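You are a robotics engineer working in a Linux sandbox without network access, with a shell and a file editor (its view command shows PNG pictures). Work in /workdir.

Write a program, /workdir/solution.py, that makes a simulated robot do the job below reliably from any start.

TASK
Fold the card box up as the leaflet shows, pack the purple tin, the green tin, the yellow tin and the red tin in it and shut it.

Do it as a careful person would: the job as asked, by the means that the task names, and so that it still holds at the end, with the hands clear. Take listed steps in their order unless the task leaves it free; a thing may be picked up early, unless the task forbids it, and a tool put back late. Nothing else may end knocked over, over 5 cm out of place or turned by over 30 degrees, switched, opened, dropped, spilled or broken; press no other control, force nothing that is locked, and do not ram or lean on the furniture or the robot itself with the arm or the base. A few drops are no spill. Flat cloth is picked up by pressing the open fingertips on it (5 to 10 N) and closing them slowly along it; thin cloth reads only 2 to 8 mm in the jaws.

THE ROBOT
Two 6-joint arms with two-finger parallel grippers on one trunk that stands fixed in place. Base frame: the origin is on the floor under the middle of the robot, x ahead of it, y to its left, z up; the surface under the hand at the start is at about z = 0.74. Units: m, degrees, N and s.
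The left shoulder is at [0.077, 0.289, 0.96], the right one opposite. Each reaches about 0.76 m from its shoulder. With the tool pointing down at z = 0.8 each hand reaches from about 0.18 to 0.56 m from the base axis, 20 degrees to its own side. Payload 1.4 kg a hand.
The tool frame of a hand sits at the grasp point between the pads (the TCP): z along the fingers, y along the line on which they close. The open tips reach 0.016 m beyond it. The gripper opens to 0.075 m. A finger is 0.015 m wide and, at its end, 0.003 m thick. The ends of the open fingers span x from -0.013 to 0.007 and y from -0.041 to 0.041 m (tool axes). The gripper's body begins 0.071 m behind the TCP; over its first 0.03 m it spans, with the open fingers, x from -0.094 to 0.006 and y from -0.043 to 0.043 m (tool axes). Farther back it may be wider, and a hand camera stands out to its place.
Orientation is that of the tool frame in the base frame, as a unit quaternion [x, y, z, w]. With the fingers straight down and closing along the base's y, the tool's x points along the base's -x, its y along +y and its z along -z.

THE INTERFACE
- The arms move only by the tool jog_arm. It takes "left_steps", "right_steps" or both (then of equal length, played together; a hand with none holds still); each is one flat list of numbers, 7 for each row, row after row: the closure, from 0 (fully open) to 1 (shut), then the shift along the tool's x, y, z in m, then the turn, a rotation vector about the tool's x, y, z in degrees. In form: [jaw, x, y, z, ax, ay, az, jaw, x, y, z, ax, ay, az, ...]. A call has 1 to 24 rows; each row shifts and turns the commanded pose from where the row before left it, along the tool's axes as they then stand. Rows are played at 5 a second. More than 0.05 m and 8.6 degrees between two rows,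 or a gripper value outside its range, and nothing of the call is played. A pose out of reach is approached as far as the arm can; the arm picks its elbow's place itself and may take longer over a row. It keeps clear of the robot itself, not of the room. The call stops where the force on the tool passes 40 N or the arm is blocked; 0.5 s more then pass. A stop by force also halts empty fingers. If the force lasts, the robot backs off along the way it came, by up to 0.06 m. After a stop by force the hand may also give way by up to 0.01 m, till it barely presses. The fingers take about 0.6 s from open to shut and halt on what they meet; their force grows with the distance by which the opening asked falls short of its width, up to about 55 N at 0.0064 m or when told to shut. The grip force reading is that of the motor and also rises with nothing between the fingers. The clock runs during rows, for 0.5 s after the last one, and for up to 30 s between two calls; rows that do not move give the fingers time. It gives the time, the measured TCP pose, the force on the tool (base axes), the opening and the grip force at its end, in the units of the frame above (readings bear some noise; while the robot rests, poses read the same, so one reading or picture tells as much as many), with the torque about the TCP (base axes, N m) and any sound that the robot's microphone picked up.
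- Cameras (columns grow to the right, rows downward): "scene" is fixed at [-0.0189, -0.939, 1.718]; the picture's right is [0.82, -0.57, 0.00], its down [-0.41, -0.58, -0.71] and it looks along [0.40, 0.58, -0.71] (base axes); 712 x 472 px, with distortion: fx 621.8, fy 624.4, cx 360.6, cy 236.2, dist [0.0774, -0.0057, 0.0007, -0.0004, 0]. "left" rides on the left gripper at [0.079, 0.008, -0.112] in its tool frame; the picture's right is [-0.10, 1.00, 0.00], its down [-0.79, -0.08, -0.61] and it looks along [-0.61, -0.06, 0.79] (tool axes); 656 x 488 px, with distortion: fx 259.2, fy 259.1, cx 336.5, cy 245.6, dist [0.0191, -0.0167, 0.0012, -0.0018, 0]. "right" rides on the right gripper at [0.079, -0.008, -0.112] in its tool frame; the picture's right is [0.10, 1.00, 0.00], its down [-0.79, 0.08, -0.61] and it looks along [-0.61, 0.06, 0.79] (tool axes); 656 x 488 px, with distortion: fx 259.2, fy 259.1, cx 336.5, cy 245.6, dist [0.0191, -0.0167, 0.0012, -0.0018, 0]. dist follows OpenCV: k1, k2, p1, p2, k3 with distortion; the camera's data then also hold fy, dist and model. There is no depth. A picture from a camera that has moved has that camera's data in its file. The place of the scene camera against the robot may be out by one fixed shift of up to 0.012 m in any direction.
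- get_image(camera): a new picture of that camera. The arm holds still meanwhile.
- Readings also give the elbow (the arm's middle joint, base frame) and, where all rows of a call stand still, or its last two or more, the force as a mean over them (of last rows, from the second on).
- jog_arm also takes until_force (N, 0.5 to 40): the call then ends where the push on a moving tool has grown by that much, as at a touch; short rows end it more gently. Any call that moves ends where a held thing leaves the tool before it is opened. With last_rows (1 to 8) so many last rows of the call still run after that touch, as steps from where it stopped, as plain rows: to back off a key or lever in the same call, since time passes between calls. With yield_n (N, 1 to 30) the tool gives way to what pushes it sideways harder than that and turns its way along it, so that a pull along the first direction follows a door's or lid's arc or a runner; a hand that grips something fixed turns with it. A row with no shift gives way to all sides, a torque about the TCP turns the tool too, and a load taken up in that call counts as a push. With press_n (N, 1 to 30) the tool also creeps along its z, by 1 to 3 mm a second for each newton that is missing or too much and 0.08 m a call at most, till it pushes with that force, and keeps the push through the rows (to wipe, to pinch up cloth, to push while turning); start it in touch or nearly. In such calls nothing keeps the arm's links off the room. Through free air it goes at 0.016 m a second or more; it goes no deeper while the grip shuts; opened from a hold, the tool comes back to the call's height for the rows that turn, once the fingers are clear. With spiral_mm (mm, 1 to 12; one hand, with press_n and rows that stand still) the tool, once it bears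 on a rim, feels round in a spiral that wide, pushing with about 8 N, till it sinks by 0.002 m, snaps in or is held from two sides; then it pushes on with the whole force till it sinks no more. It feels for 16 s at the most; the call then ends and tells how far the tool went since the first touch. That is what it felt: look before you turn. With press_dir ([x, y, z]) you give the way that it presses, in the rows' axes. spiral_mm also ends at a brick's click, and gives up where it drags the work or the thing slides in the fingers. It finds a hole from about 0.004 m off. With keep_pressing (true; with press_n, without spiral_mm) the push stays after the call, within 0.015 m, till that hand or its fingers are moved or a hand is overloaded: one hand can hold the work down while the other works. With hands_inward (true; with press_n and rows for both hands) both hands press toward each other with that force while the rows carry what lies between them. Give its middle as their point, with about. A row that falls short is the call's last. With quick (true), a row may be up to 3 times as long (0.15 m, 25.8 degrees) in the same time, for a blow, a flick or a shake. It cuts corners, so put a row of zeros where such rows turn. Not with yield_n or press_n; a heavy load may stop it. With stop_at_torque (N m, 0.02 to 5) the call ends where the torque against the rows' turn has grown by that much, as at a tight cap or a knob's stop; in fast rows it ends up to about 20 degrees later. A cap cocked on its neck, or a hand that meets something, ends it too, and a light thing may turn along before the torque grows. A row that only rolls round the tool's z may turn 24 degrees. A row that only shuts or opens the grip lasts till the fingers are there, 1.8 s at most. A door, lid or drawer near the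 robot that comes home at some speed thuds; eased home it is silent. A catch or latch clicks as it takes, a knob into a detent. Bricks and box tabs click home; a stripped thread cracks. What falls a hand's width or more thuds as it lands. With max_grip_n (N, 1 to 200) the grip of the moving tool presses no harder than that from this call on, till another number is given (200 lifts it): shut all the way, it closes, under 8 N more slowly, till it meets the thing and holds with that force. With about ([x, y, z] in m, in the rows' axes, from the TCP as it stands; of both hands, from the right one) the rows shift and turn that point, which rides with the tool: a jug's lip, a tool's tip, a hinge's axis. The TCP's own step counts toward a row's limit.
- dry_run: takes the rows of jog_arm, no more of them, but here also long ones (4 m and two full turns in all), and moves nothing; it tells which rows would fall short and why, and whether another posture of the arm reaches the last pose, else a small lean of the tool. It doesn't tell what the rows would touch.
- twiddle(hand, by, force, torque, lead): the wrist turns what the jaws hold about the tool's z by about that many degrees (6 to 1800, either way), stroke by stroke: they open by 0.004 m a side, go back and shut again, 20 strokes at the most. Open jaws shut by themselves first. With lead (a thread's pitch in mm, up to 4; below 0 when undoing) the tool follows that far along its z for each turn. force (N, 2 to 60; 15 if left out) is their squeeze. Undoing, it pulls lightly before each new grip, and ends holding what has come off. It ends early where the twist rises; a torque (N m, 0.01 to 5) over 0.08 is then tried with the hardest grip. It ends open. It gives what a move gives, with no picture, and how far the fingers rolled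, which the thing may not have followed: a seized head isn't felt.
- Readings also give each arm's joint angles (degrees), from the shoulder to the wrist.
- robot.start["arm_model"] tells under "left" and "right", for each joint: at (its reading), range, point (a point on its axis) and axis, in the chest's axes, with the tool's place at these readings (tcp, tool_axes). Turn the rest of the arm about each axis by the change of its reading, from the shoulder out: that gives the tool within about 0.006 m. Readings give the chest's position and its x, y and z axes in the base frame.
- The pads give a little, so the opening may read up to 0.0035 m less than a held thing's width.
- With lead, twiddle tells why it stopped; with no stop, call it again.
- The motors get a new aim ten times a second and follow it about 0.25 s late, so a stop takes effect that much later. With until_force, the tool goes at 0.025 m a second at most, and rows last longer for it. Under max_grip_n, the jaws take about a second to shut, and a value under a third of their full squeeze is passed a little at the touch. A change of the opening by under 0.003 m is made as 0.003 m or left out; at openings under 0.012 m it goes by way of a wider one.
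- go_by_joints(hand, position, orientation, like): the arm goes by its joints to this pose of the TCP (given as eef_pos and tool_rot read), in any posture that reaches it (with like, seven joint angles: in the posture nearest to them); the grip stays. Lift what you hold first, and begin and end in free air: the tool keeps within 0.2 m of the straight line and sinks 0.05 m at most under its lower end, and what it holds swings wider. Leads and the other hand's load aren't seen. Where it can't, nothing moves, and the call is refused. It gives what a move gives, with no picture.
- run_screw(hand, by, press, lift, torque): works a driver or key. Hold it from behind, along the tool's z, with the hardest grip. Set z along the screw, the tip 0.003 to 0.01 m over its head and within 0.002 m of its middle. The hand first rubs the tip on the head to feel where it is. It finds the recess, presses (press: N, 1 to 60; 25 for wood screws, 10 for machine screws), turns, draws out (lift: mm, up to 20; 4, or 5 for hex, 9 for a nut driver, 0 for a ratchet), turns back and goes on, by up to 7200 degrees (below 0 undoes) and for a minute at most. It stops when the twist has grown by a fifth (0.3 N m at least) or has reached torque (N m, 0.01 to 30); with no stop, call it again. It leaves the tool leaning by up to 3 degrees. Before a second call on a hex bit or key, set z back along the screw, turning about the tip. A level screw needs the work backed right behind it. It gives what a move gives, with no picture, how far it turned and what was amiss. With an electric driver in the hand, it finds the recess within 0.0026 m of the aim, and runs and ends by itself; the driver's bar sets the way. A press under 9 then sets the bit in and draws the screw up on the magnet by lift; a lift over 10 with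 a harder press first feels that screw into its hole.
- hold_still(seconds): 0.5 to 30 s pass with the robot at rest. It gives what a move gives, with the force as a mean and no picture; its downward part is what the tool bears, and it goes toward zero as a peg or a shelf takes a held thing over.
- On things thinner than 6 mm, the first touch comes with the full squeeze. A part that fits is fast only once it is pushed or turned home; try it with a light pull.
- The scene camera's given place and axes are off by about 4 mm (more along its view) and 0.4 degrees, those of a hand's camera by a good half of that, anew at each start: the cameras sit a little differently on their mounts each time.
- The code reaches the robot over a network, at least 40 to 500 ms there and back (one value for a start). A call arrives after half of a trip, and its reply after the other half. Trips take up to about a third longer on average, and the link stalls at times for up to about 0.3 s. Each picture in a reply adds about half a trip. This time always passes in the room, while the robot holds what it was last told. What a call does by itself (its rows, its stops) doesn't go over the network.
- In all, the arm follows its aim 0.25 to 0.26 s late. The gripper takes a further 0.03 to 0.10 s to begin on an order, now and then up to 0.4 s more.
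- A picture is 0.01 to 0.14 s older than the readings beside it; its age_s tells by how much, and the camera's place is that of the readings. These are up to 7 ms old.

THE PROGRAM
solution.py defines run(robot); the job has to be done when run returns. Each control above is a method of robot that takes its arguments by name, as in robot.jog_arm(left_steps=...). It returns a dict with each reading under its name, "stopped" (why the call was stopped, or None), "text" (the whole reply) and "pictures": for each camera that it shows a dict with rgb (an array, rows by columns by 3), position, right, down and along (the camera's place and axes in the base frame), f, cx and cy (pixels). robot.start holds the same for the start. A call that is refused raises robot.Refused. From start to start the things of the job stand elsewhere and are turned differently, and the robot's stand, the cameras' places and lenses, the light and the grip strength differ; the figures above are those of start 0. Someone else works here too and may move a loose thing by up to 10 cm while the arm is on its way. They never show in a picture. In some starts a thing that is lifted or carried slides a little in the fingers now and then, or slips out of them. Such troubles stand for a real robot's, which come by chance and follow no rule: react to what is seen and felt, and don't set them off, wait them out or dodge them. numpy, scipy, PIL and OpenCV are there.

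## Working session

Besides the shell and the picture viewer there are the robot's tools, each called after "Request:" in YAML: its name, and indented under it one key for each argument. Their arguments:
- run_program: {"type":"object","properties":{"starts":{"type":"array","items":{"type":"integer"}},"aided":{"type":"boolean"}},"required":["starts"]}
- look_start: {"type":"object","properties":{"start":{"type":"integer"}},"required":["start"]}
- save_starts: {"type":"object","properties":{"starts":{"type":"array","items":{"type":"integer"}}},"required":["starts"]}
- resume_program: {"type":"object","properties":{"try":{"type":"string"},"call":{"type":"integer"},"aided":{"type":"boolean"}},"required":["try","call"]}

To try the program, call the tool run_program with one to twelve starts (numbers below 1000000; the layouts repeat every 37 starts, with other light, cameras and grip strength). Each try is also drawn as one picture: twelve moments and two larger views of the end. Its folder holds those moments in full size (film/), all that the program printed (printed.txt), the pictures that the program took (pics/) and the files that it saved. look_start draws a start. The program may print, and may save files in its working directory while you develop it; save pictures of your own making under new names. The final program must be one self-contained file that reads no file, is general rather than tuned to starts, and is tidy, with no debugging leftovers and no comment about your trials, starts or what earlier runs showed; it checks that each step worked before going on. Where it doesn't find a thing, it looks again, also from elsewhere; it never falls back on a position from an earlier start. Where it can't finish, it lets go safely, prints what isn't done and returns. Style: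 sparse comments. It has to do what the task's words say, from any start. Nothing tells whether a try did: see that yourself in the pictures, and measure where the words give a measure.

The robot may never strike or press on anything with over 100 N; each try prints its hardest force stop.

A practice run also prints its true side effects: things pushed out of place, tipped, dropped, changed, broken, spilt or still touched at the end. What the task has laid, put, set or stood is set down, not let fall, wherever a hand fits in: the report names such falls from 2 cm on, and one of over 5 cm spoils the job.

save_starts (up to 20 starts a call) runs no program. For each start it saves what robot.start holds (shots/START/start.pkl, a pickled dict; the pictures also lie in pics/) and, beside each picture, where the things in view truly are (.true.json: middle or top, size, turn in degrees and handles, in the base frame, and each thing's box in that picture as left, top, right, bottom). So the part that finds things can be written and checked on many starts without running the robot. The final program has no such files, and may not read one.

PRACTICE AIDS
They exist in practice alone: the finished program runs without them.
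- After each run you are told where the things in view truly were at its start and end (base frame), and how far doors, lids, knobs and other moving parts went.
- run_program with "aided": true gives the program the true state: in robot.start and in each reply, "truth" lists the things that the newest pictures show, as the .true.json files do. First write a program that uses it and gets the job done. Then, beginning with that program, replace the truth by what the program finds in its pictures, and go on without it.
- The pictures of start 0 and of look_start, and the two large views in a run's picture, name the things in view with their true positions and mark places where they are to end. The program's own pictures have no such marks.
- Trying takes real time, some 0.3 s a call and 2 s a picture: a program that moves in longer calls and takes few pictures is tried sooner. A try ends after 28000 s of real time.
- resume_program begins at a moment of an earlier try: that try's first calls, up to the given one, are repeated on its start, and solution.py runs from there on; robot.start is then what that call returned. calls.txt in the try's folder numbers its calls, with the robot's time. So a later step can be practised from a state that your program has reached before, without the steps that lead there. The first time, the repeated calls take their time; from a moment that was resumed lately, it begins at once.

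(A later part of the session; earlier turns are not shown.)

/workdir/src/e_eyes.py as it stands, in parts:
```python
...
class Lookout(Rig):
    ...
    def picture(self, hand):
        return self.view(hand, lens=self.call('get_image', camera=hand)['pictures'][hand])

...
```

Request:
run_program:
  starts: [6497,30715,83527,89816,87481,77788]

```text
start 6497: the program ran to its end; ended at 1538 s after 807 calls; force stops 0; side effects: none; picture: runs/113_start6497/film.png
truly, at the start (base frame, m): card box middle [0.45, -0.247, 0.741], turned 170.0 degrees; purple tin middle [0.335, 0.06, 0.75], turned -64.0 degrees; card box inside top [0.45, -0.248, 0.743], turned 170.0 degrees; green tin middle [0.519, 0.039, 0.75], turned -77.0 degrees; yellow tin middle [0.315, -0.028, 0.75], turned -75.0 degrees; red tin middle [0.621, 0.006, 0.75], turned -110.0 degrees; card box right front ear middle [0.359, -0.117, 0.741], turned to -0.0 degrees (shut 90.0, open 0.0); card box right side middle [0.34, -0.228, 0.741], turned to 0.0 degrees (shut 90.0, open 0.0); card box inner wall middle [0.479, -0.08, 0.741], turned to -0.0 degrees (shut 90.0, open 0.0); card box wall top middle [0.475, -0.108, 0.741], turned to -0.0 degrees (shut 90.0, open 0.0); card box right back ear middle [0.321, -0.338, 0.741], turned to 0.0 degrees (shut 90.0, open 0.0); card box front wall middle [0.47, -0.136, 0.741], turned to -0.0 degrees (shut 90.0, open 0.0); card box back wall middle [0.431, -0.357, 0.741], turned to -0.0 degrees (shut 90.0, open 0.0); card box right lid wing middle [0.312, -0.449, 0.741], turned to 0.0 degrees (shut 90.0, open 0.0); card box left front ear middle [0.58, -0.155, 0.741], turned to -0.0 degrees (shut 90.0, open 0.0); card box left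 side middle [0.561, -0.266, 0.741], turned to 0.0 degrees (shut 90.0, open 0.0)
truly, at the end (base frame, m): card box middle [0.442, -0.075, 0.741], turned 166.0 degrees; card box inside top [0.442, -0.077, 0.743], turned 166.0 degrees; card box right back ear middle [0.366, -0.143, 0.767], turned to 89.4 degrees (shut 90.0, open 0.0); card box back wall middle [0.422, -0.161, 0.767], turned to 87.6 degrees (shut 90.0, open 0.0); card box lid middle [0.441, -0.082, 0.791], turned to 93.3 degrees (shut 90.0, open 0.0); card box right lid wing middle [0.363, -0.06, 0.771], turned to 94.1 degrees (shut 90.0, open 0.0); card box right side middle [0.358, -0.055, 0.767], turned to 89.6 degrees (shut 90.0, open 0.0); card box left lid wing middle [0.52, -0.099, 0.771], turned to 93.9 degrees (shut 90.0, open 0.0); card box left side middle [0.526, -0.096, 0.767], turned to 89.6 degrees (shut 90.0, open 0.0); card box wall top middle [0.462, 0.006, 0.792], turned to 92.6 degrees (shut 90.0, open 0.0); card box lid flap middle [0.46, -0.002, 0.769], turned to 86.4 degrees (shut 90.0, open 0.0); card box inner wall middle [0.461, 0.002, 0.767], turned to 86.6 degrees (shut 90.0, open 0.0); card box front wall middle [0.463, 0.009, 0.767], turned to 89.5 degrees (shut 90.0, open 0.0); box leaflet middle [0.721, -0.266, 0.873], turned -92.0 degrees
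truly, parts that move: card box right front ear turns from 90 (shut) to 0 (open) degrees: -0 at the start, -28.1 to 155.2 on the way, 89.6 at the end; card box right side turns from 90 (shut) to 0 (open) degrees: 0 at the start, 0 to 147.1 on the way, 89.6 at the end; card box inner wall turns from 90 (shut) to 0 (open) degrees: -0 at the start, -0 to 123.1 on the way, 86.6 at the end; card box wall top turns from 90 (shut) to 0 (open) degrees: -0 at the start, -0 to 94.7 on the way, 92.6 at the end; card box right back ear turns from 90 (shut) to 0 (open) degrees: 0 at the start, -28.1 to 158.4 on the way, 89.4 at the end; card box front wall turns from 90 (shut) to 0 (open) degrees: -0 at the start, -0.1 to 90.8 on the way, 89.5 at the end; card box back wall turns from 90 (shut) to 0 (open) degrees: -0 at the start, -0.1 to 90.6 on the way, 87.6 at the end; card box right lid wing turns from 90 (shut) to 0 (open) degrees: 0 at the start, 0 to 172 on the way, 94.1 at the end
The box is folded, packed and shut.

start 30715: the program ran to its end; ended at 1440 s after 818 calls; force stops 0; side effects: none; picture: runs/113_start30715/film.png
truly, at the start (base frame, m): card box middle [0.301, -0.16, 0.741], turned 175.0 degrees; purple tin middle [0.219, 0.16, 0.75], turned -59.0 degrees; card box inside top [0.301, -0.162, 0.743], turned 175.0 degrees; green tin middle [0.327, 0.156, 0.75], turned -98.0 degrees; yellow tin middle [0.424, 0.155, 0.75], turned -64.0 degrees; red tin middle [0.523, 0.073, 0.75], turned -94.0 degrees; card box front wall middle [0.311, -0.049, 0.741], turned to -0.0 degrees (shut 90.0, open 0.0); card box wall top middle [0.314, -0.02, 0.741], turned to -0.0 degrees (shut 90.0, open 0.0); card box inner wall middle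 [0.316, 0.009, 0.741], turned to -0.0 degrees (shut 90.0, open 0.0); card box left front ear middle [0.423, -0.058, 0.741], turned to -0.0 degrees (shut 90.0, open 0.0); card box left side middle [0.413, -0.17, 0.741], turned to 0.0 degrees (shut 90.0, open 0.0); card box right front ear middle [0.2, -0.038, 0.741], turned to -0.0 degrees (shut 90.0, open 0.0); card box right side middle [0.19, -0.15, 0.741], turned to -0.0 degrees (shut 90.0, open 0.0); card box back wall middle [0.291, -0.272, 0.741], turned to -0.0 degrees (shut 90.0, open 0.0); card box left back ear middle [0.403, -0.282, 0.741], turned to 0.0 degrees (shut 90.0, open 0.0); card box right back ear middle [0.18, -0.262, 0.741], turned to 0.0 degrees (shut 90.0, open 0.0)
truly, at the end (base frame, m): card box middle [0.357, -0.006, 0.741], turned -179.0 degrees; card box inside top [0.357, -0.008, 0.743], turned -179.0 degrees; card box right back ear middle [0.3, -0.09, 0.767], turned to 89.4 degrees (shut 90.0, open 0.0); card box back wall middle [0.359, -0.094, 0.767], turned to 87.6 degrees (shut 90.0, open 0.0); card box wall top middle [0.356, 0.078, 0.793], turned to 88.8 degrees (shut 90.0, open 0.0); card box right front ear middle [0.299, 0.077, 0.767], turned to 89.6 degrees (shut 90.0, open 0.0); card box front wall middle [0.356, 0.081, 0.767], turned to 89.4 degrees (shut 90.0, open 0.0); card box inner wall middle [0.356, 0.074, 0.768], turned to 90.4 degrees (shut 90.0, open 0.0); card box lid flap middle [0.356, 0.069, 0.768], turned to 86.2 degrees (shut 90.0, open 0.0); card box lid middle [0.357, -0.013, 0.791], turned to 93.5 degrees (shut 90.0, open 0.0); card box right lid wing middle [0.276, -0.011, 0.771], turned to 92.2 degrees (shut 90.0, open 0.0); card box right side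 middle [0.271, -0.007, 0.767], turned to 89.6 degrees (shut 90.0, open 0.0); box leaflet middle [0.629, -0.193, 0.873], turned -85.0 degrees; card box left lid wing middle [0.439, -0.009, 0.771], turned to 91.4 degrees (shut 90.0, open 0.0); card box left side middle [0.444, -0.005, 0.767], turned to 89.6 degrees (shut 90.0, open 0.0); bronze sculpture middle [0.287, -0.753, 1.132], turned 180.0 degrees
truly, parts that move: card box front wall turns from 90 (shut) to 0 (open) degrees: -0 at the start, -0.1 to 90.8 on the way, 89.4 at the end; card box wall top turns from 90 (shut) to 0 (open) degrees: -0 at the start, -0 to 94.6 on the way, 88.8 at the end; card box inner wall turns from 90 (shut) to 0 (open) degrees: -0 at the start, -0 to 122 on the way, 90.4 at the end; card box left front ear turns from 90 (shut) to 0 (open) degrees: -0 at the start, -9.3 to 158.8 on the way, 89.6 at the end; card box left side turns from 90 (shut) to 0 (open) degrees: 0 at the start, 0 to 139.1 on the way, 89.6 at the end; card box right front ear turns from 90 (shut) to 0 (open) degrees: -0 at the start, -21.4 to 154.6 on the way, 89.6 at the end; card box right side turns from 90 (shut) to 0 (open) degrees: -0 at the start, -0 to 144.2 on the way, 89.6 at the end; card box back wall turns from 90 (shut) to 0 (open) degrees: -0 at the start, -0.2 to 90.7 on the way, 87.6 at the end
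The box is folded, packed and shut.

start 83527: the program ran to its end; ended at 1490 s after 837 calls; force stops 0; side effects: none; picture: runs/113_start83527/film.png
truly, at the start (base frame, m): card box middle [0.31, -0.141, 0.741], turned 150.0 degrees; purple tin middle [0.287, 0.154, 0.75], turned 80.0 degrees; card box inside top [0.309, -0.143, 0.743], turned 150.0 degrees; green tin middle [0.393, 0.128, 0.75], turned -84.0 degrees; yellow tin middle [0.488, 0.058, 0.75], turned -176.0 degrees; red tin middle [0.518, 0.169, 0.75], turned -91.0 degrees; card box left side middle [0.407, -0.197, 0.741], turned to -0.0 degrees (shut 90.0, open 0.0); card box left front ear middle [0.463, -0.1, 0.741], turned to -0.0 degrees (shut 90.0, open 0.0); card box front wall middle [0.366, -0.044, 0.741], turned to -0.0 degrees (shut 90.0, open 0.0); card box left back ear middle [0.351, -0.294, 0.741], turned to 0.0 degrees (shut 90.0, open 0.0); card box back wall middle [0.254, -0.239, 0.741], turned to -0.0 degrees (shut 90.0, open 0.0); card box wall top middle [0.38, -0.019, 0.741], turned to -0.0 degrees (shut 90.0, open 0.0); card box right side middle [0.213, -0.085, 0.741], turned to 0.0 degrees (shut 90.0, open 0.0); card box inner wall middle [0.394, 0.005, 0.741], turned to -0.0 degrees (shut 90.0, open 0.0); card box right front ear middle [0.269, 0.012, 0.741], turned to -0.0 degrees (shut 90.0, open 0.0); box leaflet middle [0.631, -0.158, 0.873], turned -90.0 degrees
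truly, at the end (base frame, m): card box inside top [0.407, 0.026, 0.743], turned 176.0 degrees; card box wall top middle [0.413, 0.111, 0.793], turned to 86.7 degrees (shut 90.0, open 0.0); card box front wall middle [0.414, 0.115, 0.767], turned to 89.4 degrees (shut 90.0, open 0.0); card box inner wall middle [0.413, 0.107, 0.768], turned to 92.5 degrees (shut 90.0, open 0.0); card box lid flap middle [0.413, 0.103, 0.765], turned to 85.2 degrees (shut 90.0, open 0.0); card box right back ear middle [0.343, -0.051, 0.767], turned to 89.5 degrees (shut 90.0, open 0.0); card box back wall middle [0.401, -0.059, 0.767], turned to 87.7 degrees (shut 90.0, open 0.0); card box right side middle [0.321, 0.034, 0.767], turned to 89.6 degrees (shut 90.0, open 0.0); card box right lid wing middle [0.327, 0.029, 0.769], turned to 93.6 degrees (shut 90.0, open 0.0); card box lid middle [0.407, 0.021, 0.789], turned to 94.5 degrees (shut 90.0, open 0.0); box leaflet middle [0.631, -0.158, 0.873], turned -90.0 degrees; card box left lid wing middle [0.487, 0.018, 0.769], turned to 93.9 degrees (shut 90.0, open 0.0); card box left side middle [0.494, 0.022, 0.767], turned to 90.1 degrees (shut 90.0, open 0.0); bronze sculpture middle [0.287, -0.753, 1.132], turned 180.0 degrees
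truly, parts that move: card box left side turns from 90 (shut) to 0 (open) degrees: -0 at the start, -0 to 146.7 on the way, 90.1 at the end; card box left front ear turns from 90 (shut) to 0 (open) degrees: -0 at the start, -27.8 to 152.3 on the way, 89.6 at the end; card box front wall turns from 90 (shut) to 0 (open) degrees: -0 at the start, -0.7 to 90.6 on the way, 89.4 at the end; card box left back ear turns from 90 (shut) to 0 (open) degrees: 0 at the start, -27.8 to 163.5 on the way, 89.5 at the end; card box back wall turns from 90 (shut) to 0 (open) degrees: -0 at the start, -0.1 to 90.6 on the way, 87.7 at the end; card box wall top turns from 90 (shut) to 0 (open) degrees: -0 at the start, -0 to 94.2 on the way, 86.7 at the end; card box right side turns from 90 (shut) to 0 (open) degrees: 0 at the start, 0 to 145.6 on the way, 89.6 at the end; card box inner wall turns from 90 (shut) to 0 (open) degrees: -0 at the start, -0 to 122 on the way, 92.5 at the end
The box is folded, packed and shut.

start 89816: the program ran to its end; ended at 1471 s after 809 calls; force stops 0; side effects: none; picture: runs/113_start89816/film.png
truly, at the start (base frame, m): card box middle [0.355, -0.048, 0.741], turned 159.0 degrees; purple tin middle [0.254, 0.282, 0.75], turned -169.0 degrees; card box inside top [0.354, -0.05, 0.743], turned 159.0 degrees; green tin middle [0.359, 0.261, 0.75], turned -102.0 degrees; yellow tin middle [0.271, 0.175, 0.75], turned -1.0 degrees; red tin middle [0.525, 0.246, 0.75], turned 35.0 degrees; card box right side middle [0.25, -0.009, 0.741], turned to -0.0 degrees (shut 90.0, open 0.0); card box right back ear middle [0.21, -0.113, 0.741], turned to 0.0 degrees (shut 90.0, open 0.0); card box right front ear middle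 [0.289, 0.097, 0.741], turned to -0.0 degrees (shut 90.0, open 0.0); card box back wall middle [0.315, -0.153, 0.741], turned to -0.0 degrees (shut 90.0, open 0.0); card box front wall middle [0.394, 0.057, 0.741], turned to -0.0 degrees (shut 90.0, open 0.0); card box wall top middle [0.404, 0.084, 0.741], turned to -0.0 degrees (shut 90.0, open 0.0); card box inner wall middle [0.414, 0.111, 0.741], turned to -0.0 degrees (shut 90.0, open 0.0); card box left side middle [0.46, -0.087, 0.741], turned to -0.0 degrees (shut 90.0, open 0.0); card box right lid wing middle [0.181, -0.221, 0.741], turned to 0.0 degrees (shut 90.0, open 0.0); card box left back ear middle [0.42, -0.192, 0.741], turned to 0.0 degrees (shut 90.0, open 0.0)
truly, at the end (base frame, m): card box middle [0.381, 0.049, 0.741], turned 179.0 degrees; card box inside top [0.381, 0.048, 0.743], turned 179.0 degrees; card box right front ear middle [0.325, 0.134, 0.767], turned to 89.6 degrees (shut 90.0, open 0.0); card box wall top middle [0.382, 0.133, 0.792], turned to 92.1 degrees (shut 90.0, open 0.0); card box front wall middle [0.382, 0.136, 0.767], turned to 89.5 degrees (shut 90.0, open 0.0); card box inner wall middle [0.382, 0.129, 0.767], turned to 87.1 degrees (shut 90.0, open 0.0); card box lid flap middle [0.382, 0.125, 0.765], turned to 85.5 degrees (shut 90.0, open 0.0); card box right side middle [0.294, 0.051, 0.767], turned to 89.6 degrees (shut 90.0, open 0.0); card box right lid wing middle [0.3, 0.046, 0.769], turned to 92.8 degrees (shut 90.0, open 0.0); card box lid middle [0.381, 0.043, 0.789], turned to 94.3 degrees (shut 90.0, open 0.0); bronze sculpture middle [0.337, -0.653, 1.132], turned 180.0 degrees; card box right back ear middle [0.321, -0.033, 0.767], turned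 to 89.5 degrees (shut 90.0, open 0.0); card box back wall middle [0.379, -0.038, 0.767], turned to 88.0 degrees (shut 90.0, open 0.0); card box left lid wing middle [0.461, 0.044, 0.769], turned to 94.1 degrees (shut 90.0, open 0.0); card box left side middle [0.467, 0.048, 0.767], turned to 89.6 degrees (shut 90.0, open 0.0)
truly, parts that move: card box right side turns from 90 (shut) to 0 (open) degrees: -0 at the start, -0 to 146.2 on the way, 89.6 at the end; card box right back ear turns from 90 (shut) to 0 (open) degrees: 0 at the start, -26.5 to 156.4 on the way, 89.5 at the end; card box right front ear turns from 90 (shut) to 0 (open) degrees: -0 at the start, -26.5 to 154.1 on the way, 89.6 at the end; card box back wall turns from 90 (shut) to 0 (open) degrees: -0 at the start, -0.3 to 90.7 on the way, 88 at the end; card box front wall turns from 90 (shut) to 0 (open) degrees: -0 at the start, -0.1 to 90.6 on the way, 89.5 at the end; card box wall top turns from 90 (shut) to 0 (open) degrees: -0 at the start, -0 to 95 on the way, 92.1 at the end; card box inner wall turns from 90 (shut) to 0 (open) degrees: -0 at the start, -0.1 to 124.1 on the way, 87.1 at the end; card box left side turns from 90 (shut) to 0 (open) degrees: -0 at the start, -0 to 146 on the way, 89.6 at the end
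The box is folded, packed and shut.

start 87481: the program ran to its end; ended at 1780 s after 821 calls; force stops 0; side effects: none; picture: runs/113_start87481/film.png
truly, at the start (base frame, m): card box middle [0.387, -0.195, 0.741], turned 173.0 degrees; purple tin middle [0.31, 0.069, 0.75], turned -81.0 degrees; card box inside top [0.387, -0.196, 0.743], turned 173.0 degrees; green tin middle [0.437, 0.096, 0.75], turned -108.0 degrees; yellow tin middle [0.546, 0.03, 0.75], turned -46.0 degrees; red tin middle [0.566, 0.129, 0.75], turned 122.0 degrees; card box back wall middle [0.374, -0.306, 0.741], turned to -0.0 degrees (shut 90.0, open 0.0); card box right side middle [0.276, -0.181, 0.741], turned to 0.0 degrees (shut 90.0, open 0.0); card box right back ear middle [0.263, -0.292, 0.741], turned to 0.0 degrees (shut 90.0, open 0.0); card box left side middle [0.499, -0.208, 0.741], turned to 0.0 degrees (shut 90.0, open 0.0); card box left back ear middle [0.485, -0.319, 0.741], turned to 0.0 degrees (shut 90.0, open 0.0); card box front wall middle [0.401, -0.083, 0.741], turned to -0.0 degrees (shut 90.0, open 0.0); card box lid middle [0.361, -0.412, 0.741], turned to 0.0 degrees (shut 90.0, open 0.0); card box wall top middle [0.404, -0.054, 0.741], turned to -0.0 degrees (shut 90.0, open 0.0); card box right front ear middle [0.29, -0.069, 0.741], turned to -0.0 degrees (shut 90.0, open 0.0); card box right lid wing middle [0.26, -0.403, 0.741], turned to 0.0 degrees (shut 90.0, open 0.0)
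truly, at the end (base frame, m): card box middle [0.394, -0.07, 0.741], turned 177.0 degrees; card box inside top [0.394, -0.072, 0.743], turned 177.0 degrees; card box right back ear middle [0.331, -0.15, 0.767], turned to 89.4 degrees (shut 90.0, open 0.0); card box back wall middle [0.389, -0.158, 0.767], turned to 87.6 degrees (shut 90.0, open 0.0); card box lid middle [0.393, -0.077, 0.79], turned to 93.8 degrees (shut 90.0, open 0.0); card box right lid wing middle [0.314, -0.07, 0.771], turned to 96.0 degrees (shut 90.0, open 0.0); card box right side middle [0.307, -0.065, 0.767], turned to 89.6 degrees (shut 90.0, open 0.0); card box left lid wing middle [0.473, -0.079, 0.771], turned to 96.9 degrees (shut 90.0, open 0.0); card box left side middle [0.48, -0.075, 0.767], turned to 89.7 degrees (shut 90.0, open 0.0); card box wall top middle [0.398, 0.013, 0.792], turned to 91.2 degrees (shut 90.0, open 0.0); card box front wall middle [0.398, 0.017, 0.767], turned to 89.4 degrees (shut 90.0, open 0.0); card box inner wall middle [0.398, 0.009, 0.767], turned to 88.1 degrees (shut 90.0, open 0.0); card box lid flap middle [0.398, 0.005, 0.767], turned to 85.9 degrees (shut 90.0, open 0.0); box leaflet middle [0.688, -0.247, 0.873], turned -91.0 degrees
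truly, parts that move: card box back wall turns from 90 (shut) to 0 (open) degrees: -0 at the start, -0.5 to 90.8 on the way, 87.6 at the end; card box right side turns from 90 (shut) to 0 (open) degrees: 0 at the start, 0 to 147.1 on the way, 89.6 at the end; card box right back ear turns from 90 (shut) to 0 (open) degrees: 0 at the start, -28 to 155.6 on the way, 89.4 at the end; card box left side turns from 90 (shut) to 0 (open) degrees: 0 at the start, 0 to 145 on the way, 89.7 at the end; card box left back ear turns from 90 (shut) to 0 (open) degrees: 0 at the start, -23.7 to 163.8 on the way, 89.5 at the end; card box front wall turns from 90 (shut) to 0 (open) degrees: -0 at the start, -0.1 to 90.6 on the way, 89.4 at the end; card box lid turns from 90 (shut) to 0 (open) degrees: 0 at the start, -2.5 to 94.6 on the way, 93.8 at the end; card box wall top turns from 90 (shut) to 0 (open) degrees: -0 at the start, -0 to 95 on the way, 91.2 at the end
The box is folded, packed and shut.

start 77788: the program ran to its end; ended at 1625 s after 919 calls; force stops 0; side effects: none; picture: runs/113_start77788/film.png
truly, at the start (base frame, m): card box middle [0.42, -0.063, 0.741], turned 176.0 degrees; purple tin middle [0.335, 0.222, 0.75], turned -83.0 degrees; card box inside top [0.42, -0.065, 0.743], turned 176.0 degrees; green tin middle [0.441, 0.176, 0.75], turned -104.0 degrees; yellow tin middle [0.526, 0.184, 0.75], turned -70.0 degrees; red tin middle [0.612, 0.214, 0.75], turned 82.0 degrees; card box right side middle [0.308, -0.056, 0.741], turned to 0.0 degrees (shut 90.0, open 0.0); card box right back ear middle [0.301, -0.168, 0.741], turned to 0.0 degrees (shut 90.0, open 0.0); card box inner wall middle [0.431, 0.106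, 0.741], turned to -0.0 degrees (shut 90.0, open 0.0); card box wall top middle [0.429, 0.078, 0.741], turned to -0.0 degrees (shut 90.0, open 0.0); card box back wall middle [0.413, -0.175, 0.741], turned to -0.0 degrees (shut 90.0, open 0.0); card box right front ear middle [0.315, 0.056, 0.741], turned to -0.0 degrees (shut 90.0, open 0.0); card box front wall middle [0.427, 0.049, 0.741], turned to -0.0 degrees (shut 90.0, open 0.0); card box right lid wing middle [0.304, -0.279, 0.741], turned to 0.0 degrees (shut 90.0, open 0.0); card box lid middle [0.406, -0.282, 0.741], turned to 0.0 degrees (shut 90.0, open 0.0); card box left front ear middle [0.539, 0.042, 0.741], turned to -0.0 degrees (shut 90.0, open 0.0)
truly, at the end (base frame, m): card box wall top middle [0.397, 0.116, 0.793], turned to 88.2 degrees (shut 90.0, open 0.0); card box front wall middle [0.396, 0.119, 0.767], turned to 89.4 degrees (shut 90.0, open 0.0); card box inner wall middle [0.397, 0.112, 0.768], turned to 91.0 degrees (shut 90.0, open 0.0); card box lid flap middle [0.397, 0.108, 0.765], turned to 85.5 degrees (shut 90.0, open 0.0); card box right back ear middle [0.351, -0.055, 0.767], turned to 89.5 degrees (shut 90.0, open 0.0); card box back wall middle [0.409, -0.055, 0.767], turned to 88.0 degrees (shut 90.0, open 0.0); card box right side middle [0.317, 0.026, 0.767], turned to 89.6 degrees (shut 90.0, open 0.0); card box right lid wing middle [0.323, 0.022, 0.769], turned to 93.6 degrees (shut 90.0, open 0.0); card box lid middle [0.403, 0.026, 0.789], turned to 94.3 degrees (shut 90.0, open 0.0); card box left side middle [0.489, 0.039, 0.767], turned to 89.6 degrees (shut 90.0, open 0.0); bronze sculpture middle [0.387, -0.703, 1.132], turned 180.0 degrees
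truly, parts that move: card box right side turns from 90 (shut) to 0 (open) degrees: 0 at the start, 0 to 145.5 on the way, 89.6 at the end; card box right back ear turns from 90 (shut) to 0 (open) degrees: 0 at the start, -25 to 154.8 on the way, 89.5 at the end; card box inner wall turns from 90 (shut) to 0 (open) degrees: -0 at the start, -0 to 123.3 on the way, 91 at the end; card box wall top turns from 90 (shut) to 0 (open) degrees: -0 at the start, -0 to 94.4 on the way, 88.2 at the end; card box back wall turns from 90 (shut) to 0 (open) degrees: -0 at the start, -0.6 to 90.6 on the way, 88 at the end; card box right front ear turns from 90 (shut) to 0 (open) degrees: -0 at the start, -25.1 to 156.7 on the way, 89.6 at the end; card box front wall turns from 90 (shut) to 0 (open) degrees: -0 at the start, -9.1 to 90.7 on the way, 89.4 at the end; card box right lid wing turns from 90 (shut) to 0 (open) degrees: 0 at the start, 0 to 172 on the way, 93.6 at the end
fold the near front ear: the left hand is held up
pack the red tin: the tin is not in the fingers
The box is folded, packed and shut.
```

```bash
cd /workdir; cat > tools/ends.py <<'E'
"""For each try of a run: the picture after the last tin is set down, and the last picture."""
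import glob,sys,cv2,numpy as np,re
tiles=[]
for d in sorted(glob.glob('/workdir/runs/%s_*'%sys.argv[1])):
    f=sorted(glob.glob(d+'/pics/*.png'),key=lambda f:int(re.findall(r'/(\d+)_\w+.png',f)[0])); n=[int(re.findall(r'/(\d+)_\w+.png',x)[0]) for x in f]
    k=max(i for i in range(1,len(n)) if n[i]-n[i-1]>20)
    for x in (f[k-3],f[-1]):
        im=cv2.imread(x)[:330,90:570]; im=(255*(im/np.percentile(im,99.5)).clip(0,1)**0.8).astype(np.uint8); im=cv2.resize(im,(336,231),interpolation=cv2.INTER_AREA)
        cv2.putText(im,d.split('start')[1],(3,18),0,0.6,(0,255,255),2); tiles.append(im)
tiles+=[tiles[0]*0]*(-len(tiles)%4); cv2.imwrite('/workdir/tmp/m.png',np.vstack([np.hstack(tiles[i:i+4]) for i in range(0,len(tiles),4)]))
E
python3 tools/ends.py 113
```

```text
(no output)
```

View /workdir/tmp/m.png

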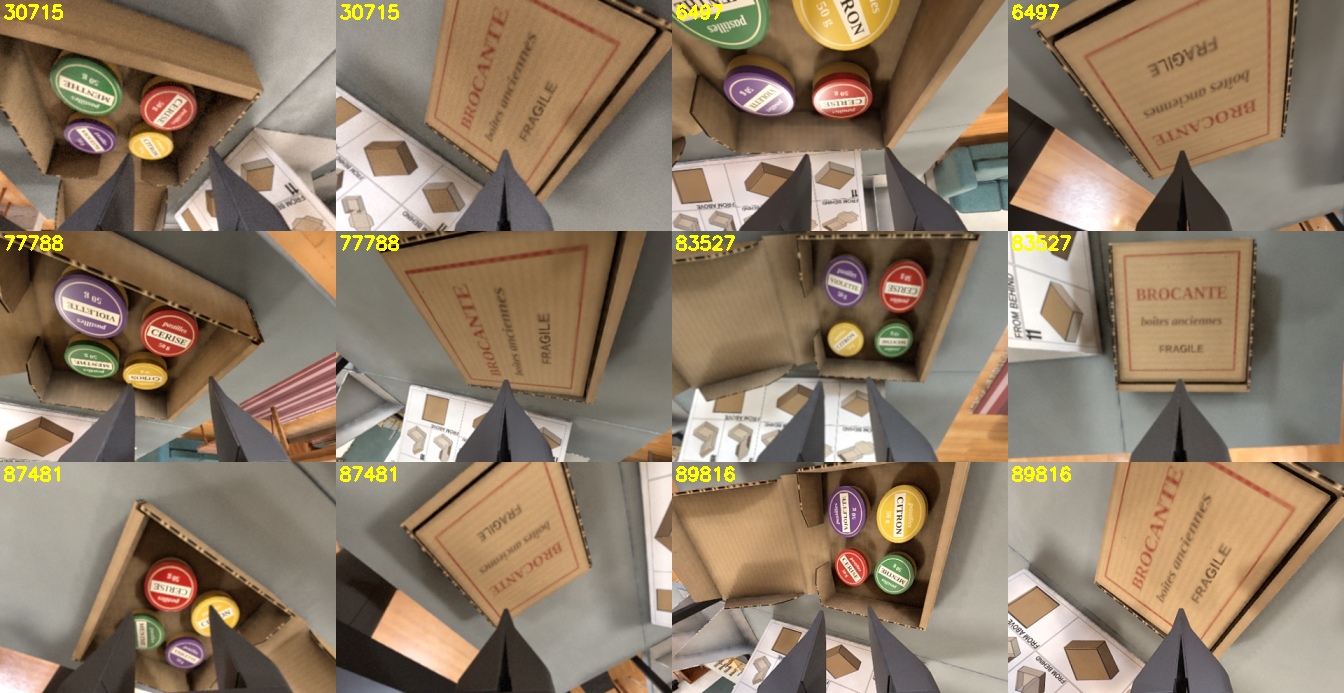

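Request:
run_program:
  starts: [68727,62878,23294,58246,94535,29221]

```text
start 68727: the program ran to its end; ended at 1966 s after 912 calls; force stops 0; side effects: none; picture: runs/114_start68727/film.png
truly, at the start (base frame, m): card box middle [0.31, -0.141, 0.741], turned 150.0 degrees; purple tin middle [0.287, 0.154, 0.75], turned 80.0 degrees; card box inside top [0.309, -0.143, 0.743], turned 150.0 degrees; green tin middle [0.393, 0.128, 0.75], turned -84.0 degrees; yellow tin middle [0.488, 0.058, 0.75], turned -176.0 degrees; red tin middle [0.518, 0.169, 0.75], turned -91.0 degrees; card box right front ear middle [0.269, 0.012, 0.741], turned to -0.0 degrees (shut 90.0, open 0.0); card box inner wall middle [0.394, 0.005, 0.741], turned to -0.0 degrees (shut 90.0, open 0.0); card box right side middle [0.213, -0.085, 0.741], turned to 0.0 degrees (shut 90.0, open 0.0); card box wall top middle [0.38, -0.019, 0.741], turned to -0.0 degrees (shut 90.0, open 0.0); card box front wall middle [0.366, -0.044, 0.741], turned to -0.0 degrees (shut 90.0, open 0.0); card box right back ear middle [0.157, -0.182, 0.741], turned to 0.0 degrees (shut 90.0, open 0.0); card box back wall middle [0.254, -0.239, 0.741], turned to -0.0 degrees (shut 90.0, open 0.0); card box left side middle [0.407, -0.197, 0.741], turned to -0.0 degrees (shut 90.0, open 0.0); card box left front ear middle [0.463, -0.1, 0.741], turned to -0.0 degrees (shut 90.0, open 0.0); card box left back ear middle [0.351, -0.294, 0.741], turned to 0.0 degrees (shut 90.0, open 0.0)
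truly, at the end (base frame, m): card box middle [0.353, -0.053, 0.741], turned -174.0 degrees; card box right back ear middle [0.304, -0.143, 0.767], turned to 89.4 degrees (shut 90.0, open 0.0); card box back wall middle [0.362, -0.14, 0.767], turned to 87.5 degrees (shut 90.0, open 0.0); card box lid middle [0.353, -0.06, 0.792], turned to 92.8 degrees (shut 90.0, open 0.0); card box right lid wing middle [0.272, -0.066, 0.772], turned to 92.7 degrees (shut 90.0, open 0.0); card box right side middle [0.266, -0.063, 0.767], turned to 89.6 degrees (shut 90.0, open 0.0); card box wall top middle [0.343, 0.03, 0.792], turned to 90.9 degrees (shut 90.0, open 0.0); card box front wall middle [0.343, 0.033, 0.767], turned to 89.4 degrees (shut 90.0, open 0.0); card box left side middle [0.439, -0.044, 0.767], turned to 89.6 degrees (shut 90.0, open 0.0); card box inner wall middle [0.344, 0.026, 0.767], turned to 88.3 degrees (shut 90.0, open 0.0); card box lid flap middle [0.344, 0.021, 0.77], turned to 86.9 degrees (shut 90.0, open 0.0); box leaflet middle [0.631, -0.158, 0.873], turned -90.0 degrees; bronze sculpture middle [0.287, -0.753, 1.132], turned 180.0 degrees
truly, parts that move: card box right front ear turns from 90 (shut) to 0 (open) degrees: -0 at the start, -22.4 to 154.4 on the way, 89.6 at the end; card box inner wall turns from 90 (shut) to 0 (open) degrees: -0 at the start, -0 to 126.6 on the way, 88.3 at the end; card box right side turns from 90 (shut) to 0 (open) degrees: 0 at the start, 0 to 144.4 on the way, 89.6 at the end; card box wall top turns from 90 (shut) to 0 (open) degrees: -0 at the start, -0 to 94.4 on the way, 90.9 at the end; card box front wall turns from 90 (shut) to 0 (open) degrees: -0 at the start, -0.1 to 90.6 on the way, 89.4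 at the end; card box right back ear turns from 90 (shut) to 0 (open) degrees: 0 at the start, -22.3 to 154.1 on the way, 89.4 at the end; card box back wall turns from 90 (shut) to 0 (open) degrees: -0 at the start, -0.4 to 90.7 on the way, 87.5 at the end; card box left side turns from 90 (shut) to 0 (open) degrees: -0 at the start, -0 to 145.9 on the way, 89.6 at the end
pack the purple tin: the tin is not in the fingers
pack the red tin: the tin is not in the fingers
pack the red tin: the tin is not in the fingers
The box is folded, packed and shut.

start 62878: the program ran to its end; ended at 1503 s after 806 calls; force stops 0; side effects: none; picture: runs/114_start62878/film.png
truly, at the start (base frame, m): card box middle [0.5, -0.054, 0.741], turned 179.0 degrees; purple tin middle [0.346, 0.116, 0.75], turned 6.0 degrees; card box inside top [0.5, -0.055, 0.743], turned 179.0 degrees; green tin middle [0.472, 0.21, 0.75], turned -113.0 degrees; yellow tin middle [0.314, 0.211, 0.75], turned -19.0 degrees; red tin middle [0.602, 0.204, 0.75], turned -91.0 degrees; card box right side middle [0.388, -0.051, 0.741], turned to 0.0 degrees (shut 90.0, open 0.0); card box right back ear middle [0.386, -0.163, 0.741], turned to 0.0 degrees (shut 90.0, open 0.0); card box right front ear middle [0.39, 0.061, 0.741], turned to -0.0 degrees (shut 90.0, open 0.0); card box right lid wing middle [0.393, -0.274, 0.741], turned to 0.0 degrees (shut 90.0, open 0.0); card box back wall middle [0.497, -0.166, 0.741], turned to -0.0 degrees (shut 90.0, open 0.0); card box inner wall middle [0.503, 0.116, 0.741], turned to -0.0 degrees (shut 90.0, open 0.0); card box wall top middle [0.503, 0.087, 0.741], turned to -0.0 degrees (shut 90.0, open 0.0); card box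 front wall middle [0.502, 0.059, 0.741], turned to -0.0 degrees (shut 90.0, open 0.0); card box lid middle [0.495, -0.273, 0.741], turned to 0.0 degrees (shut 90.0, open 0.0); card box left side middle [0.612, -0.056, 0.741], turned to 0.0 degrees (shut 90.0, open 0.0)
truly, at the end (base frame, m): card box middle [0.406, -0.015, 0.741], turned 179.0 degrees; card box inside top [0.406, -0.017, 0.743], turned 179.0 degrees; card box right back ear middle [0.346, -0.097, 0.767], turned to 89.5 degrees (shut 90.0, open 0.0); card box back wall middle [0.404, -0.103, 0.767], turned to 87.7 degrees (shut 90.0, open 0.0); card box wall top middle [0.407, 0.068, 0.793], turned to 89.7 degrees (shut 90.0, open 0.0); card box front wall middle [0.407, 0.072, 0.767], turned to 89.4 degrees (shut 90.0, open 0.0); card box inner wall middle [0.407, 0.065, 0.767], turned to 89.5 degrees (shut 90.0, open 0.0); card box lid flap middle [0.407, 0.06, 0.765], turned to 85.1 degrees (shut 90.0, open 0.0); card box right lid wing middle [0.325, -0.018, 0.769], turned to 93.6 degrees (shut 90.0, open 0.0); card box right side middle [0.319, -0.013, 0.767], turned to 89.6 degrees (shut 90.0, open 0.0); card box lid middle [0.406, -0.022, 0.789], turned to 94.6 degrees (shut 90.0, open 0.0); bronze sculpture middle [0.387, -0.703, 1.132], turned 180.0 degrees; card box left lid wing middle [0.486, -0.021, 0.769], turned to 94.0 degrees (shut 90.0, open 0.0); card box left side middle [0.492, -0.017, 0.767], turned to 89.7 degrees (shut 90.0, open 0.0)
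truly, parts that move: card box right side turns from 90 (shut) to 0 (open) degrees: 0 at the start, 0 to 142.3 on the way, 89.6 at the end; card box right back ear turns from 90 (shut) to 0 (open) degrees: 0 at the start, -16.4 to 156.4 on the way, 89.5 at the end; card box right front ear turns from 90 (shut) to 0 (open) degrees: -0 at the start, -16.4 to 154.8 on the way, 89.6 at the end; card box right lid wing turns from 90 (shut) to 0 (open) degrees: 0 at the start, 0 to 172 on the way, 93.6 at the end; card box back wall turns from 90 (shut) to 0 (open) degrees: -0 at the start, -0.2 to 90.8 on the way, 87.7 at the end; card box inner wall turns from 90 (shut) to 0 (open) degrees: -0 at the start, -0.1 to 122.9 on the way, 89.5 at the end; card box wall top turns from 90 (shut) to 0 (open) degrees: -0 at the start, -0 to 95.1 on the way, 89.7 at the end; card box front wall turns from 90 (shut) to 0 (open) degrees: -0 at the start, -0.1 to 91 on the way, 89.4 at the end
pack the purple tin: the purple tin is not where it should be
The box is folded, packed and shut.

start 23294: the program ran to its end; ended at 1471 s after 784 calls; force stops 0; side effects: none; picture: runs/114_start23294/film.png
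truly, at the start (base frame, m): card box middle [0.358, -0.096, 0.741], turned 159.0 degrees; purple tin middle [0.281, 0.138, 0.75], turned 93.0 degrees; card box inside top [0.358, -0.098, 0.743], turned 159.0 degrees; green tin middle [0.401, 0.207, 0.75], turned -34.0 degrees; yellow tin middle [0.488, 0.161, 0.75], turned 174.0 degrees; red tin middle [0.573, 0.131, 0.75], turned -87.0 degrees; card box right side middle [0.254, -0.056, 0.741], turned to -0.0 degrees (shut 90.0, open 0.0); card box right front ear middle [0.295, 0.049, 0.741], turned to -0.0 degrees (shut 90.0, open 0.0); card box right back ear middle [0.213, -0.16, 0.741], turned to 0.0 degrees (shut 90.0, open 0.0); card box inner wall middle [0.42, 0.062, 0.741], turned to -0.0 degrees (shut 90.0, open 0.0); card box front wall middle [0.399, 0.009, 0.741], turned to -0.0 degrees (shut 90.0, open 0.0); card box wall top middle [0.409, 0.035, 0.741], turned to -0.0 degrees (shut 90.0, open 0.0); card box back wall middle [0.318, -0.201, 0.741], turned to -0.0 degrees (shut 90.0, open 0.0); card box left side middle [0.463, -0.137, 0.741], turned to -0.0 degrees (shut 90.0, open 0.0); card box right lid wing middle [0.183, -0.267, 0.741], turned to 0.0 degrees (shut 90.0, open 0.0); card box left front ear middle [0.503, -0.032, 0.741], turned to -0.0 degrees (shut 90.0, open 0.0)
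truly, at the end (base frame, m): card box inside top [0.396, 0.012, 0.743], turned 173.0 degrees; card box wall top middle [0.406, 0.096, 0.792], turned to 90.6 degrees (shut 90.0, open 0.0); card box front wall middle [0.406, 0.1, 0.767], turned to 89.4 degrees (shut 90.0, open 0.0); card box inner wall middle [0.405, 0.093, 0.767], turned to 88.6 degrees (shut 90.0, open 0.0); card box lid flap middle [0.405, 0.088, 0.765], turned to 85.5 degrees (shut 90.0, open 0.0); card box back wall middle [0.386, -0.074, 0.767], turned to 88.0 degrees (shut 90.0, open 0.0); card box right side middle [0.31, 0.023, 0.767], turned to 89.6 degrees (shut 90.0, open 0.0); card box right lid wing middle [0.316, 0.018, 0.769], turned to 94.2 degrees (shut 90.0, open 0.0); card box lid middle [0.395, 0.007, 0.789], turned to 94.3 degrees (shut 90.0, open 0.0); bronze sculpture middle [0.337, -0.703, 1.132], turned 180.0 degrees; card box left lid wing middle [0.475, 0.0, 0.769], turned to 94.7 degrees (shut 90.0, open 0.0); card box left side middle [0.482, 0.003, 0.767], turned to 89.6 degrees (shut 90.0, open 0.0)
truly, parts that move: card box right side turns from 90 (shut) to 0 (open) degrees: -0 at the start, -0 to 145.9 on the way, 89.6 at the end; card box right front ear turns from 90 (shut) to 0 (open) degrees: -0 at the start, -26 to 155.2 on the way, 89.6 at the end; card box right back ear turns from 90 (shut) to 0 (open) degrees: 0 at the start, -25.9 to 157.2 on the way, 89.5 at the end; card box inner wall turns from 90 (shut) to 0 (open) degrees: -0 at the start, -0 to 124.4 on the way, 88.6 at the end; card box front wall turns from 90 (shut) to 0 (open) degrees: -0 at the start, -0.1 to 90.6 on the way, 89.4 at the end; card box wall top turns from 90 (shut) to 0 (open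) degrees: -0 at the start, -0 to 94.8 on the way, 90.6 at the end; card box back wall turns from 90 (shut) to 0 (open) degrees: -0 at the start, -0.1 to 90.7 on the way, 88 at the end; card box left side turns from 90 (shut) to 0 (open) degrees: -0 at the start, -0 to 147 on the way, 89.6 at the end
pack the yellow tin: the yellow tin is not where it should be
The box is folded, packed and shut.

start 58246: the program ran to its end; ended at 1558 s after 801 calls; force stops 0; side effects: none; picture: runs/114_start58246/film.png
truly, at the start (base frame, m): card box middle [0.342, -0.068, 0.741], turned 157.0 degrees; purple tin middle [0.214, 0.196, 0.75], turned 146.0 degrees; card box inside top [0.341, -0.07, 0.743], turned 157.0 degrees; green tin middle [0.308, 0.2, 0.75], turned -167.0 degrees; yellow tin middle [0.426, 0.208, 0.75], turned 88.0 degrees; red tin middle [0.499, 0.209, 0.75], turned -90.0 degrees; card box right side middle [0.239, -0.024, 0.741], turned to 0.0 degrees (shut 90.0, open 0.0); card box right back ear middle [0.195, -0.126, 0.741], turned to 0.0 degrees (shut 90.0, open 0.0); card box back wall middle [0.298, -0.171, 0.741], turned to -0.0 degrees (shut 90.0, open 0.0); card box right front ear middle [0.284, 0.079, 0.741], turned to -0.0 degrees (shut 90.0, open 0.0); card box front wall middle [0.387, 0.035, 0.741], turned to -0.0 degrees (shut 90.0, open 0.0); card box wall top middle [0.398, 0.061, 0.741], turned to -0.0 degrees (shut 90.0, open 0.0); card box left side middle [0.445, -0.113, 0.741], turned to 0.0 degrees (shut 90.0, open 0.0); card box inner wall middle [0.409, 0.087, 0.741], turned to -0.0 degrees (shut 90.0, open 0.0); card box left back ear middle [0.401, -0.215, 0.741], turned to 0.0 degrees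 (shut 90.0, open 0.0); card box right lid wing middle [0.16, -0.232, 0.741], turned to 0.0 degrees (shut 90.0, open 0.0)
truly, at the end (base frame, m): card box wall top middle [0.407, 0.113, 0.792], turned to 91.7 degrees (shut 90.0, open 0.0); card box front wall middle [0.407, 0.117, 0.767], turned to 89.4 degrees (shut 90.0, open 0.0); card box inner wall middle [0.407, 0.11, 0.767], turned to 87.5 degrees (shut 90.0, open 0.0); card box lid flap middle [0.407, 0.105, 0.765], turned to 85.2 degrees (shut 90.0, open 0.0); card box right back ear middle [0.339, -0.05, 0.767], turned to 89.5 degrees (shut 90.0, open 0.0); card box back wall middle [0.397, -0.057, 0.767], turned to 87.7 degrees (shut 90.0, open 0.0); card box right side middle [0.316, 0.035, 0.767], turned to 89.6 degrees (shut 90.0, open 0.0); card box right lid wing middle [0.321, 0.03, 0.769], turned to 93.7 degrees (shut 90.0, open 0.0); card box lid middle [0.402, 0.023, 0.789], turned to 94.6 degrees (shut 90.0, open 0.0); bronze sculpture middle [0.287, -0.703, 1.132], turned 180.0 degrees; card box left side middle [0.489, 0.025, 0.767], turned to 89.6 degrees (shut 90.0, open 0.0); box leaflet middle [0.623, -0.102, 0.873], turned -95.0 degrees
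truly, parts that move: card box right side turns from 90 (shut) to 0 (open) degrees: 0 at the start, 0 to 145.6 on the way, 89.6 at the end; card box right back ear turns from 90 (shut) to 0 (open) degrees: 0 at the start, -25.1 to 156 on the way, 89.5 at the end; card box back wall turns from 90 (shut) to 0 (open) degrees: -0 at the start, -0.1 to 91.2 on the way, 87.7 at the end; card box right front ear turns from 90 (shut) to 0 (open) degrees: -0 at the start, -25.1 to 153.8 on the way, 89.6 at the end; card box front wall turns from 90 (shut) to 0 (open) degrees: -0 at the start, -2.6 to 90.5 on the way, 89.4 at the end; card box wall top turns from 90 (shut) to 0 (open) degrees: -0 at the start, -0 to 94.1 on the way, 91.7 at the end; card box left side turns from 90 (shut) to 0 (open) degrees: 0 at the start, 0 to 147 on the way, 89.6 at the end; card box inner wall turns from 90 (shut) to 0 (open) degrees: -0 at the start, -0 to 123.9 on the way, 87.5 at the end
The box is folded, packed and shut.

start 94535: the program ran to its end; ended at 1727 s after 870 calls; force stops 0; side effects: none; picture: runs/114_start94535/film.png
truly, at the start (base frame, m): card box middle [0.478, -0.191, 0.741], turned 172.0 degrees; purple tin middle [0.391, 0.068, 0.75], turned -131.0 degrees; card box inside top [0.478, -0.193, 0.743], turned 172.0 degrees; green tin middle [0.489, 0.053, 0.75], turned 19.0 degrees; yellow tin middle [0.579, 0.068, 0.75], turned -36.0 degrees; red tin middle [0.672, 0.023, 0.75], turned -106.0 degrees; card box right side middle [0.367, -0.175, 0.741], turned to 0.0 degrees (shut 90.0, open 0.0); card box right front ear middle [0.383, -0.064, 0.741], turned to -0.0 degrees (shut 90.0, open 0.0); card box right back ear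 middle [0.351, -0.286, 0.741], turned to 0.0 degrees (shut 90.0, open 0.0); card box front wall middle [0.494, -0.08, 0.741], turned to -0.0 degrees (shut 90.0, open 0.0); card box inner wall middle [0.502, -0.023, 0.741], turned to -0.0 degrees (shut 90.0, open 0.0); card box wall top middle [0.498, -0.051, 0.741], turned to -0.0 degrees (shut 90.0, open 0.0); card box back wall middle [0.462, -0.302, 0.741], turned to -0.0 degrees (shut 90.0, open 0.0); card box right lid wing middle [0.346, -0.397, 0.741], turned to 0.0 degrees (shut 90.0, open 0.0); card box left side middle [0.589, -0.207, 0.741], turned to 0.0 degrees (shut 90.0, open 0.0); card box left front ear middle [0.605, -0.095, 0.741], turned to -0.0 degrees (shut 90.0, open 0.0)
truly, at the end (base frame, m): card box middle [0.41, 0.027, 0.741], turned 167.0 degrees; card box right front ear middle [0.374, 0.122, 0.767], turned to 89.6 degrees (shut 90.0, open 0.0); card box wall top middle [0.429, 0.108, 0.793], turned to 89.2 degrees (shut 90.0, open 0.0); card box front wall middle [0.43, 0.112, 0.767], turned to 89.4 degrees (shut 90.0, open 0.0); card box inner wall middle [0.429, 0.105, 0.767], turned to 90.0 degrees (shut 90.0, open 0.0); card box lid flap middle [0.428, 0.1, 0.77], turned to 86.7 degrees (shut 90.0, open 0.0); card box back wall middle [0.39, -0.058, 0.767], turned to 87.6 degrees (shut 90.0, open 0.0); card box right side middle [0.326, 0.047, 0.767], turned to 89.6 degrees (shut 90.0, open 0.0); card box right lid wing middle [0.331, 0.042, 0.772], turned to 95.0 degrees (shut 90.0, open 0.0); card box lid middle [0.409, 0.02, 0.792], turned to 93.0 degrees (shut 90.0, open 0.0); card box left side middle [0.494, 0.007, 0.767], turned to 89.6 degrees (shut 90.0, open 0.0)
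truly, parts that move: card box right side turns from 90 (shut) to 0 (open) degrees: 0 at the start, 0 to 147.1 on the way, 89.6 at the end; card box right front ear turns from 90 (shut) to 0 (open) degrees: -0 at the start, -28.1 to 154.4 on the way, 89.6 at the end; card box right back ear turns from 90 (shut) to 0 (open) degrees: 0 at the start, -28 to 154.3 on the way, 89.4 at the end; card box front wall turns from 90 (shut) to 0 (open) degrees: -0 at the start, -0.1 to 90.5 on the way, 89.4 at the end; card box inner wall turns from 90 (shut) to 0 (open) degrees: -0 at the start, -0 to 125.6 on the way, 90 at the end; card box wall top turns from 90 (shut) to 0 (open) degrees: -0 at the start, -0 to 94.7 on the way, 89.2 at the end; card box back wall turns from 90 (shut) to 0 (open) degrees: -0 at the start, -0.4 to 90.8 on the way, 87.6 at the end; card box right lid wing turns from 90 (shut) to 0 (open) degrees: 0 at the start, 0 to 172 on the way, 95 at the end
fold the front wall: the left hand is held up
The box is folded, packed and shut.

start 29221: the program ran to its end; ended at 1464 s after 787 calls; force stops 0; side effects: none; picture: runs/114_start29221/film.png
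truly, at the start (base frame, m): card box middle [0.336, -0.104, 0.741], turned 178.0 degrees; purple tin middle [0.27, 0.135, 0.75], turned 162.0 degrees; card box inside top [0.336, -0.105, 0.743], turned 178.0 degrees; green tin middle [0.383, 0.21, 0.75], turned 148.0 degrees; yellow tin middle [0.475, 0.176, 0.75], turned -71.0 degrees; red tin middle [0.57, 0.206, 0.75], turned 136.0 degrees; card box right side middle [0.224, -0.099, 0.741], turned to -0.0 degrees (shut 90.0, open 0.0); card box right front ear middle [0.229, 0.013, 0.741], turned to -0.0 degrees (shut 90.0, open 0.0); card box front wall middle [0.341, 0.009, 0.741], turned to -0.0 degrees (shut 90.0, open 0.0); card box wall top middle [0.342, 0.037, 0.741], turned to -0.0 degrees (shut 90.0, open 0.0); card box inner wall middle [0.343, 0.066, 0.741], turned to -0.0 degrees (shut 90.0, open 0.0); card box right back ear middle [0.22, -0.211, 0.741], turned to 0.0 degrees (shut 90.0, open 0.0); card box back wall middle [0.332, -0.216, 0.741], turned to -0.0 degrees (shut 90.0, open 0.0); card box left side middle [0.448, -0.108, 0.741], turned to 0.0 degrees (shut 90.0, open 0.0); card box left front ear middle [0.452, 0.004, 0.741], turned to -0.0 degrees (shut 90.0, open 0.0); card box left back ear middle [0.443, -0.22, 0.741], turned to 0.0 degrees (shut 90.0, open 0.0)
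truly, at the end (base frame, m): card box right back ear middle [0.341, -0.073, 0.767], turned to 89.5 degrees (shut 90.0, open 0.0); card box back wall middle [0.398, -0.085, 0.767], turned to 87.7 degrees (shut 90.0, open 0.0); card box wall top middle [0.421, 0.084, 0.792], turned to 92.3 degrees (shut 90.0, open 0.0); card box front wall middle [0.422, 0.087, 0.767], turned to 89.5 degrees (shut 90.0, open 0.0); card box inner wall middle [0.421, 0.08, 0.767], turned to 86.9 degrees (shut 90.0, open 0.0); card box lid flap middle [0.42, 0.076, 0.765], turned to 85.1 degrees (shut 90.0, open 0.0); card box right side middle [0.324, 0.013, 0.767], turned to 89.6 degrees (shut 90.0, open 0.0); card box lid middle [0.409, -0.006, 0.789], turned to 94.6 degrees (shut 90.0, open 0.0); card box right lid wing middle [0.329, 0.008, 0.769], turned to 93.6 degrees (shut 90.0, open 0.0); bronze sculpture middle [0.337, -0.703, 1.132], turned 180.0 degrees; card box left side middle [0.495, -0.011, 0.767], turned to 89.8 degrees (shut 90.0, open 0.0)
truly, parts that move: card box right side turns from 90 (shut) to 0 (open) degrees: -0 at the start, -0 to 147 on the way, 89.6 at the end; card box right front ear turns from 90 (shut) to 0 (open) degrees: -0 at the start, -28 to 154.4 on the way, 89.6 at the end; card box front wall turns from 90 (shut) to 0 (open) degrees: -0 at the start, -0.1 to 90.5 on the way, 89.5 at the end; card box wall top turns from 90 (shut) to 0 (open) degrees: -0 at the start, -0 to 94.2 on the way, 92.3 at the end; card box inner wall turns from 90 (shut) to 0 (open) degrees: -0 at the start, -0 to 122.3 on the way, 86.9 at the end; card box right back ear turns from 90 (shut) to 0 (open) degrees: 0 at the start, -27.9 to 157 on the way, 89.5 at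 the end; card box back wall turns from 90 (shut) to 0 (open) degrees: -0 at the start, -0.6 to 90.8 on the way, 87.7 at the end; card box left side turns from 90 (shut) to 0 (open) degrees: 0 at the start, 0 to 145.7 on the way, 89.8 at the end
The box is folded, packed and shut.
```

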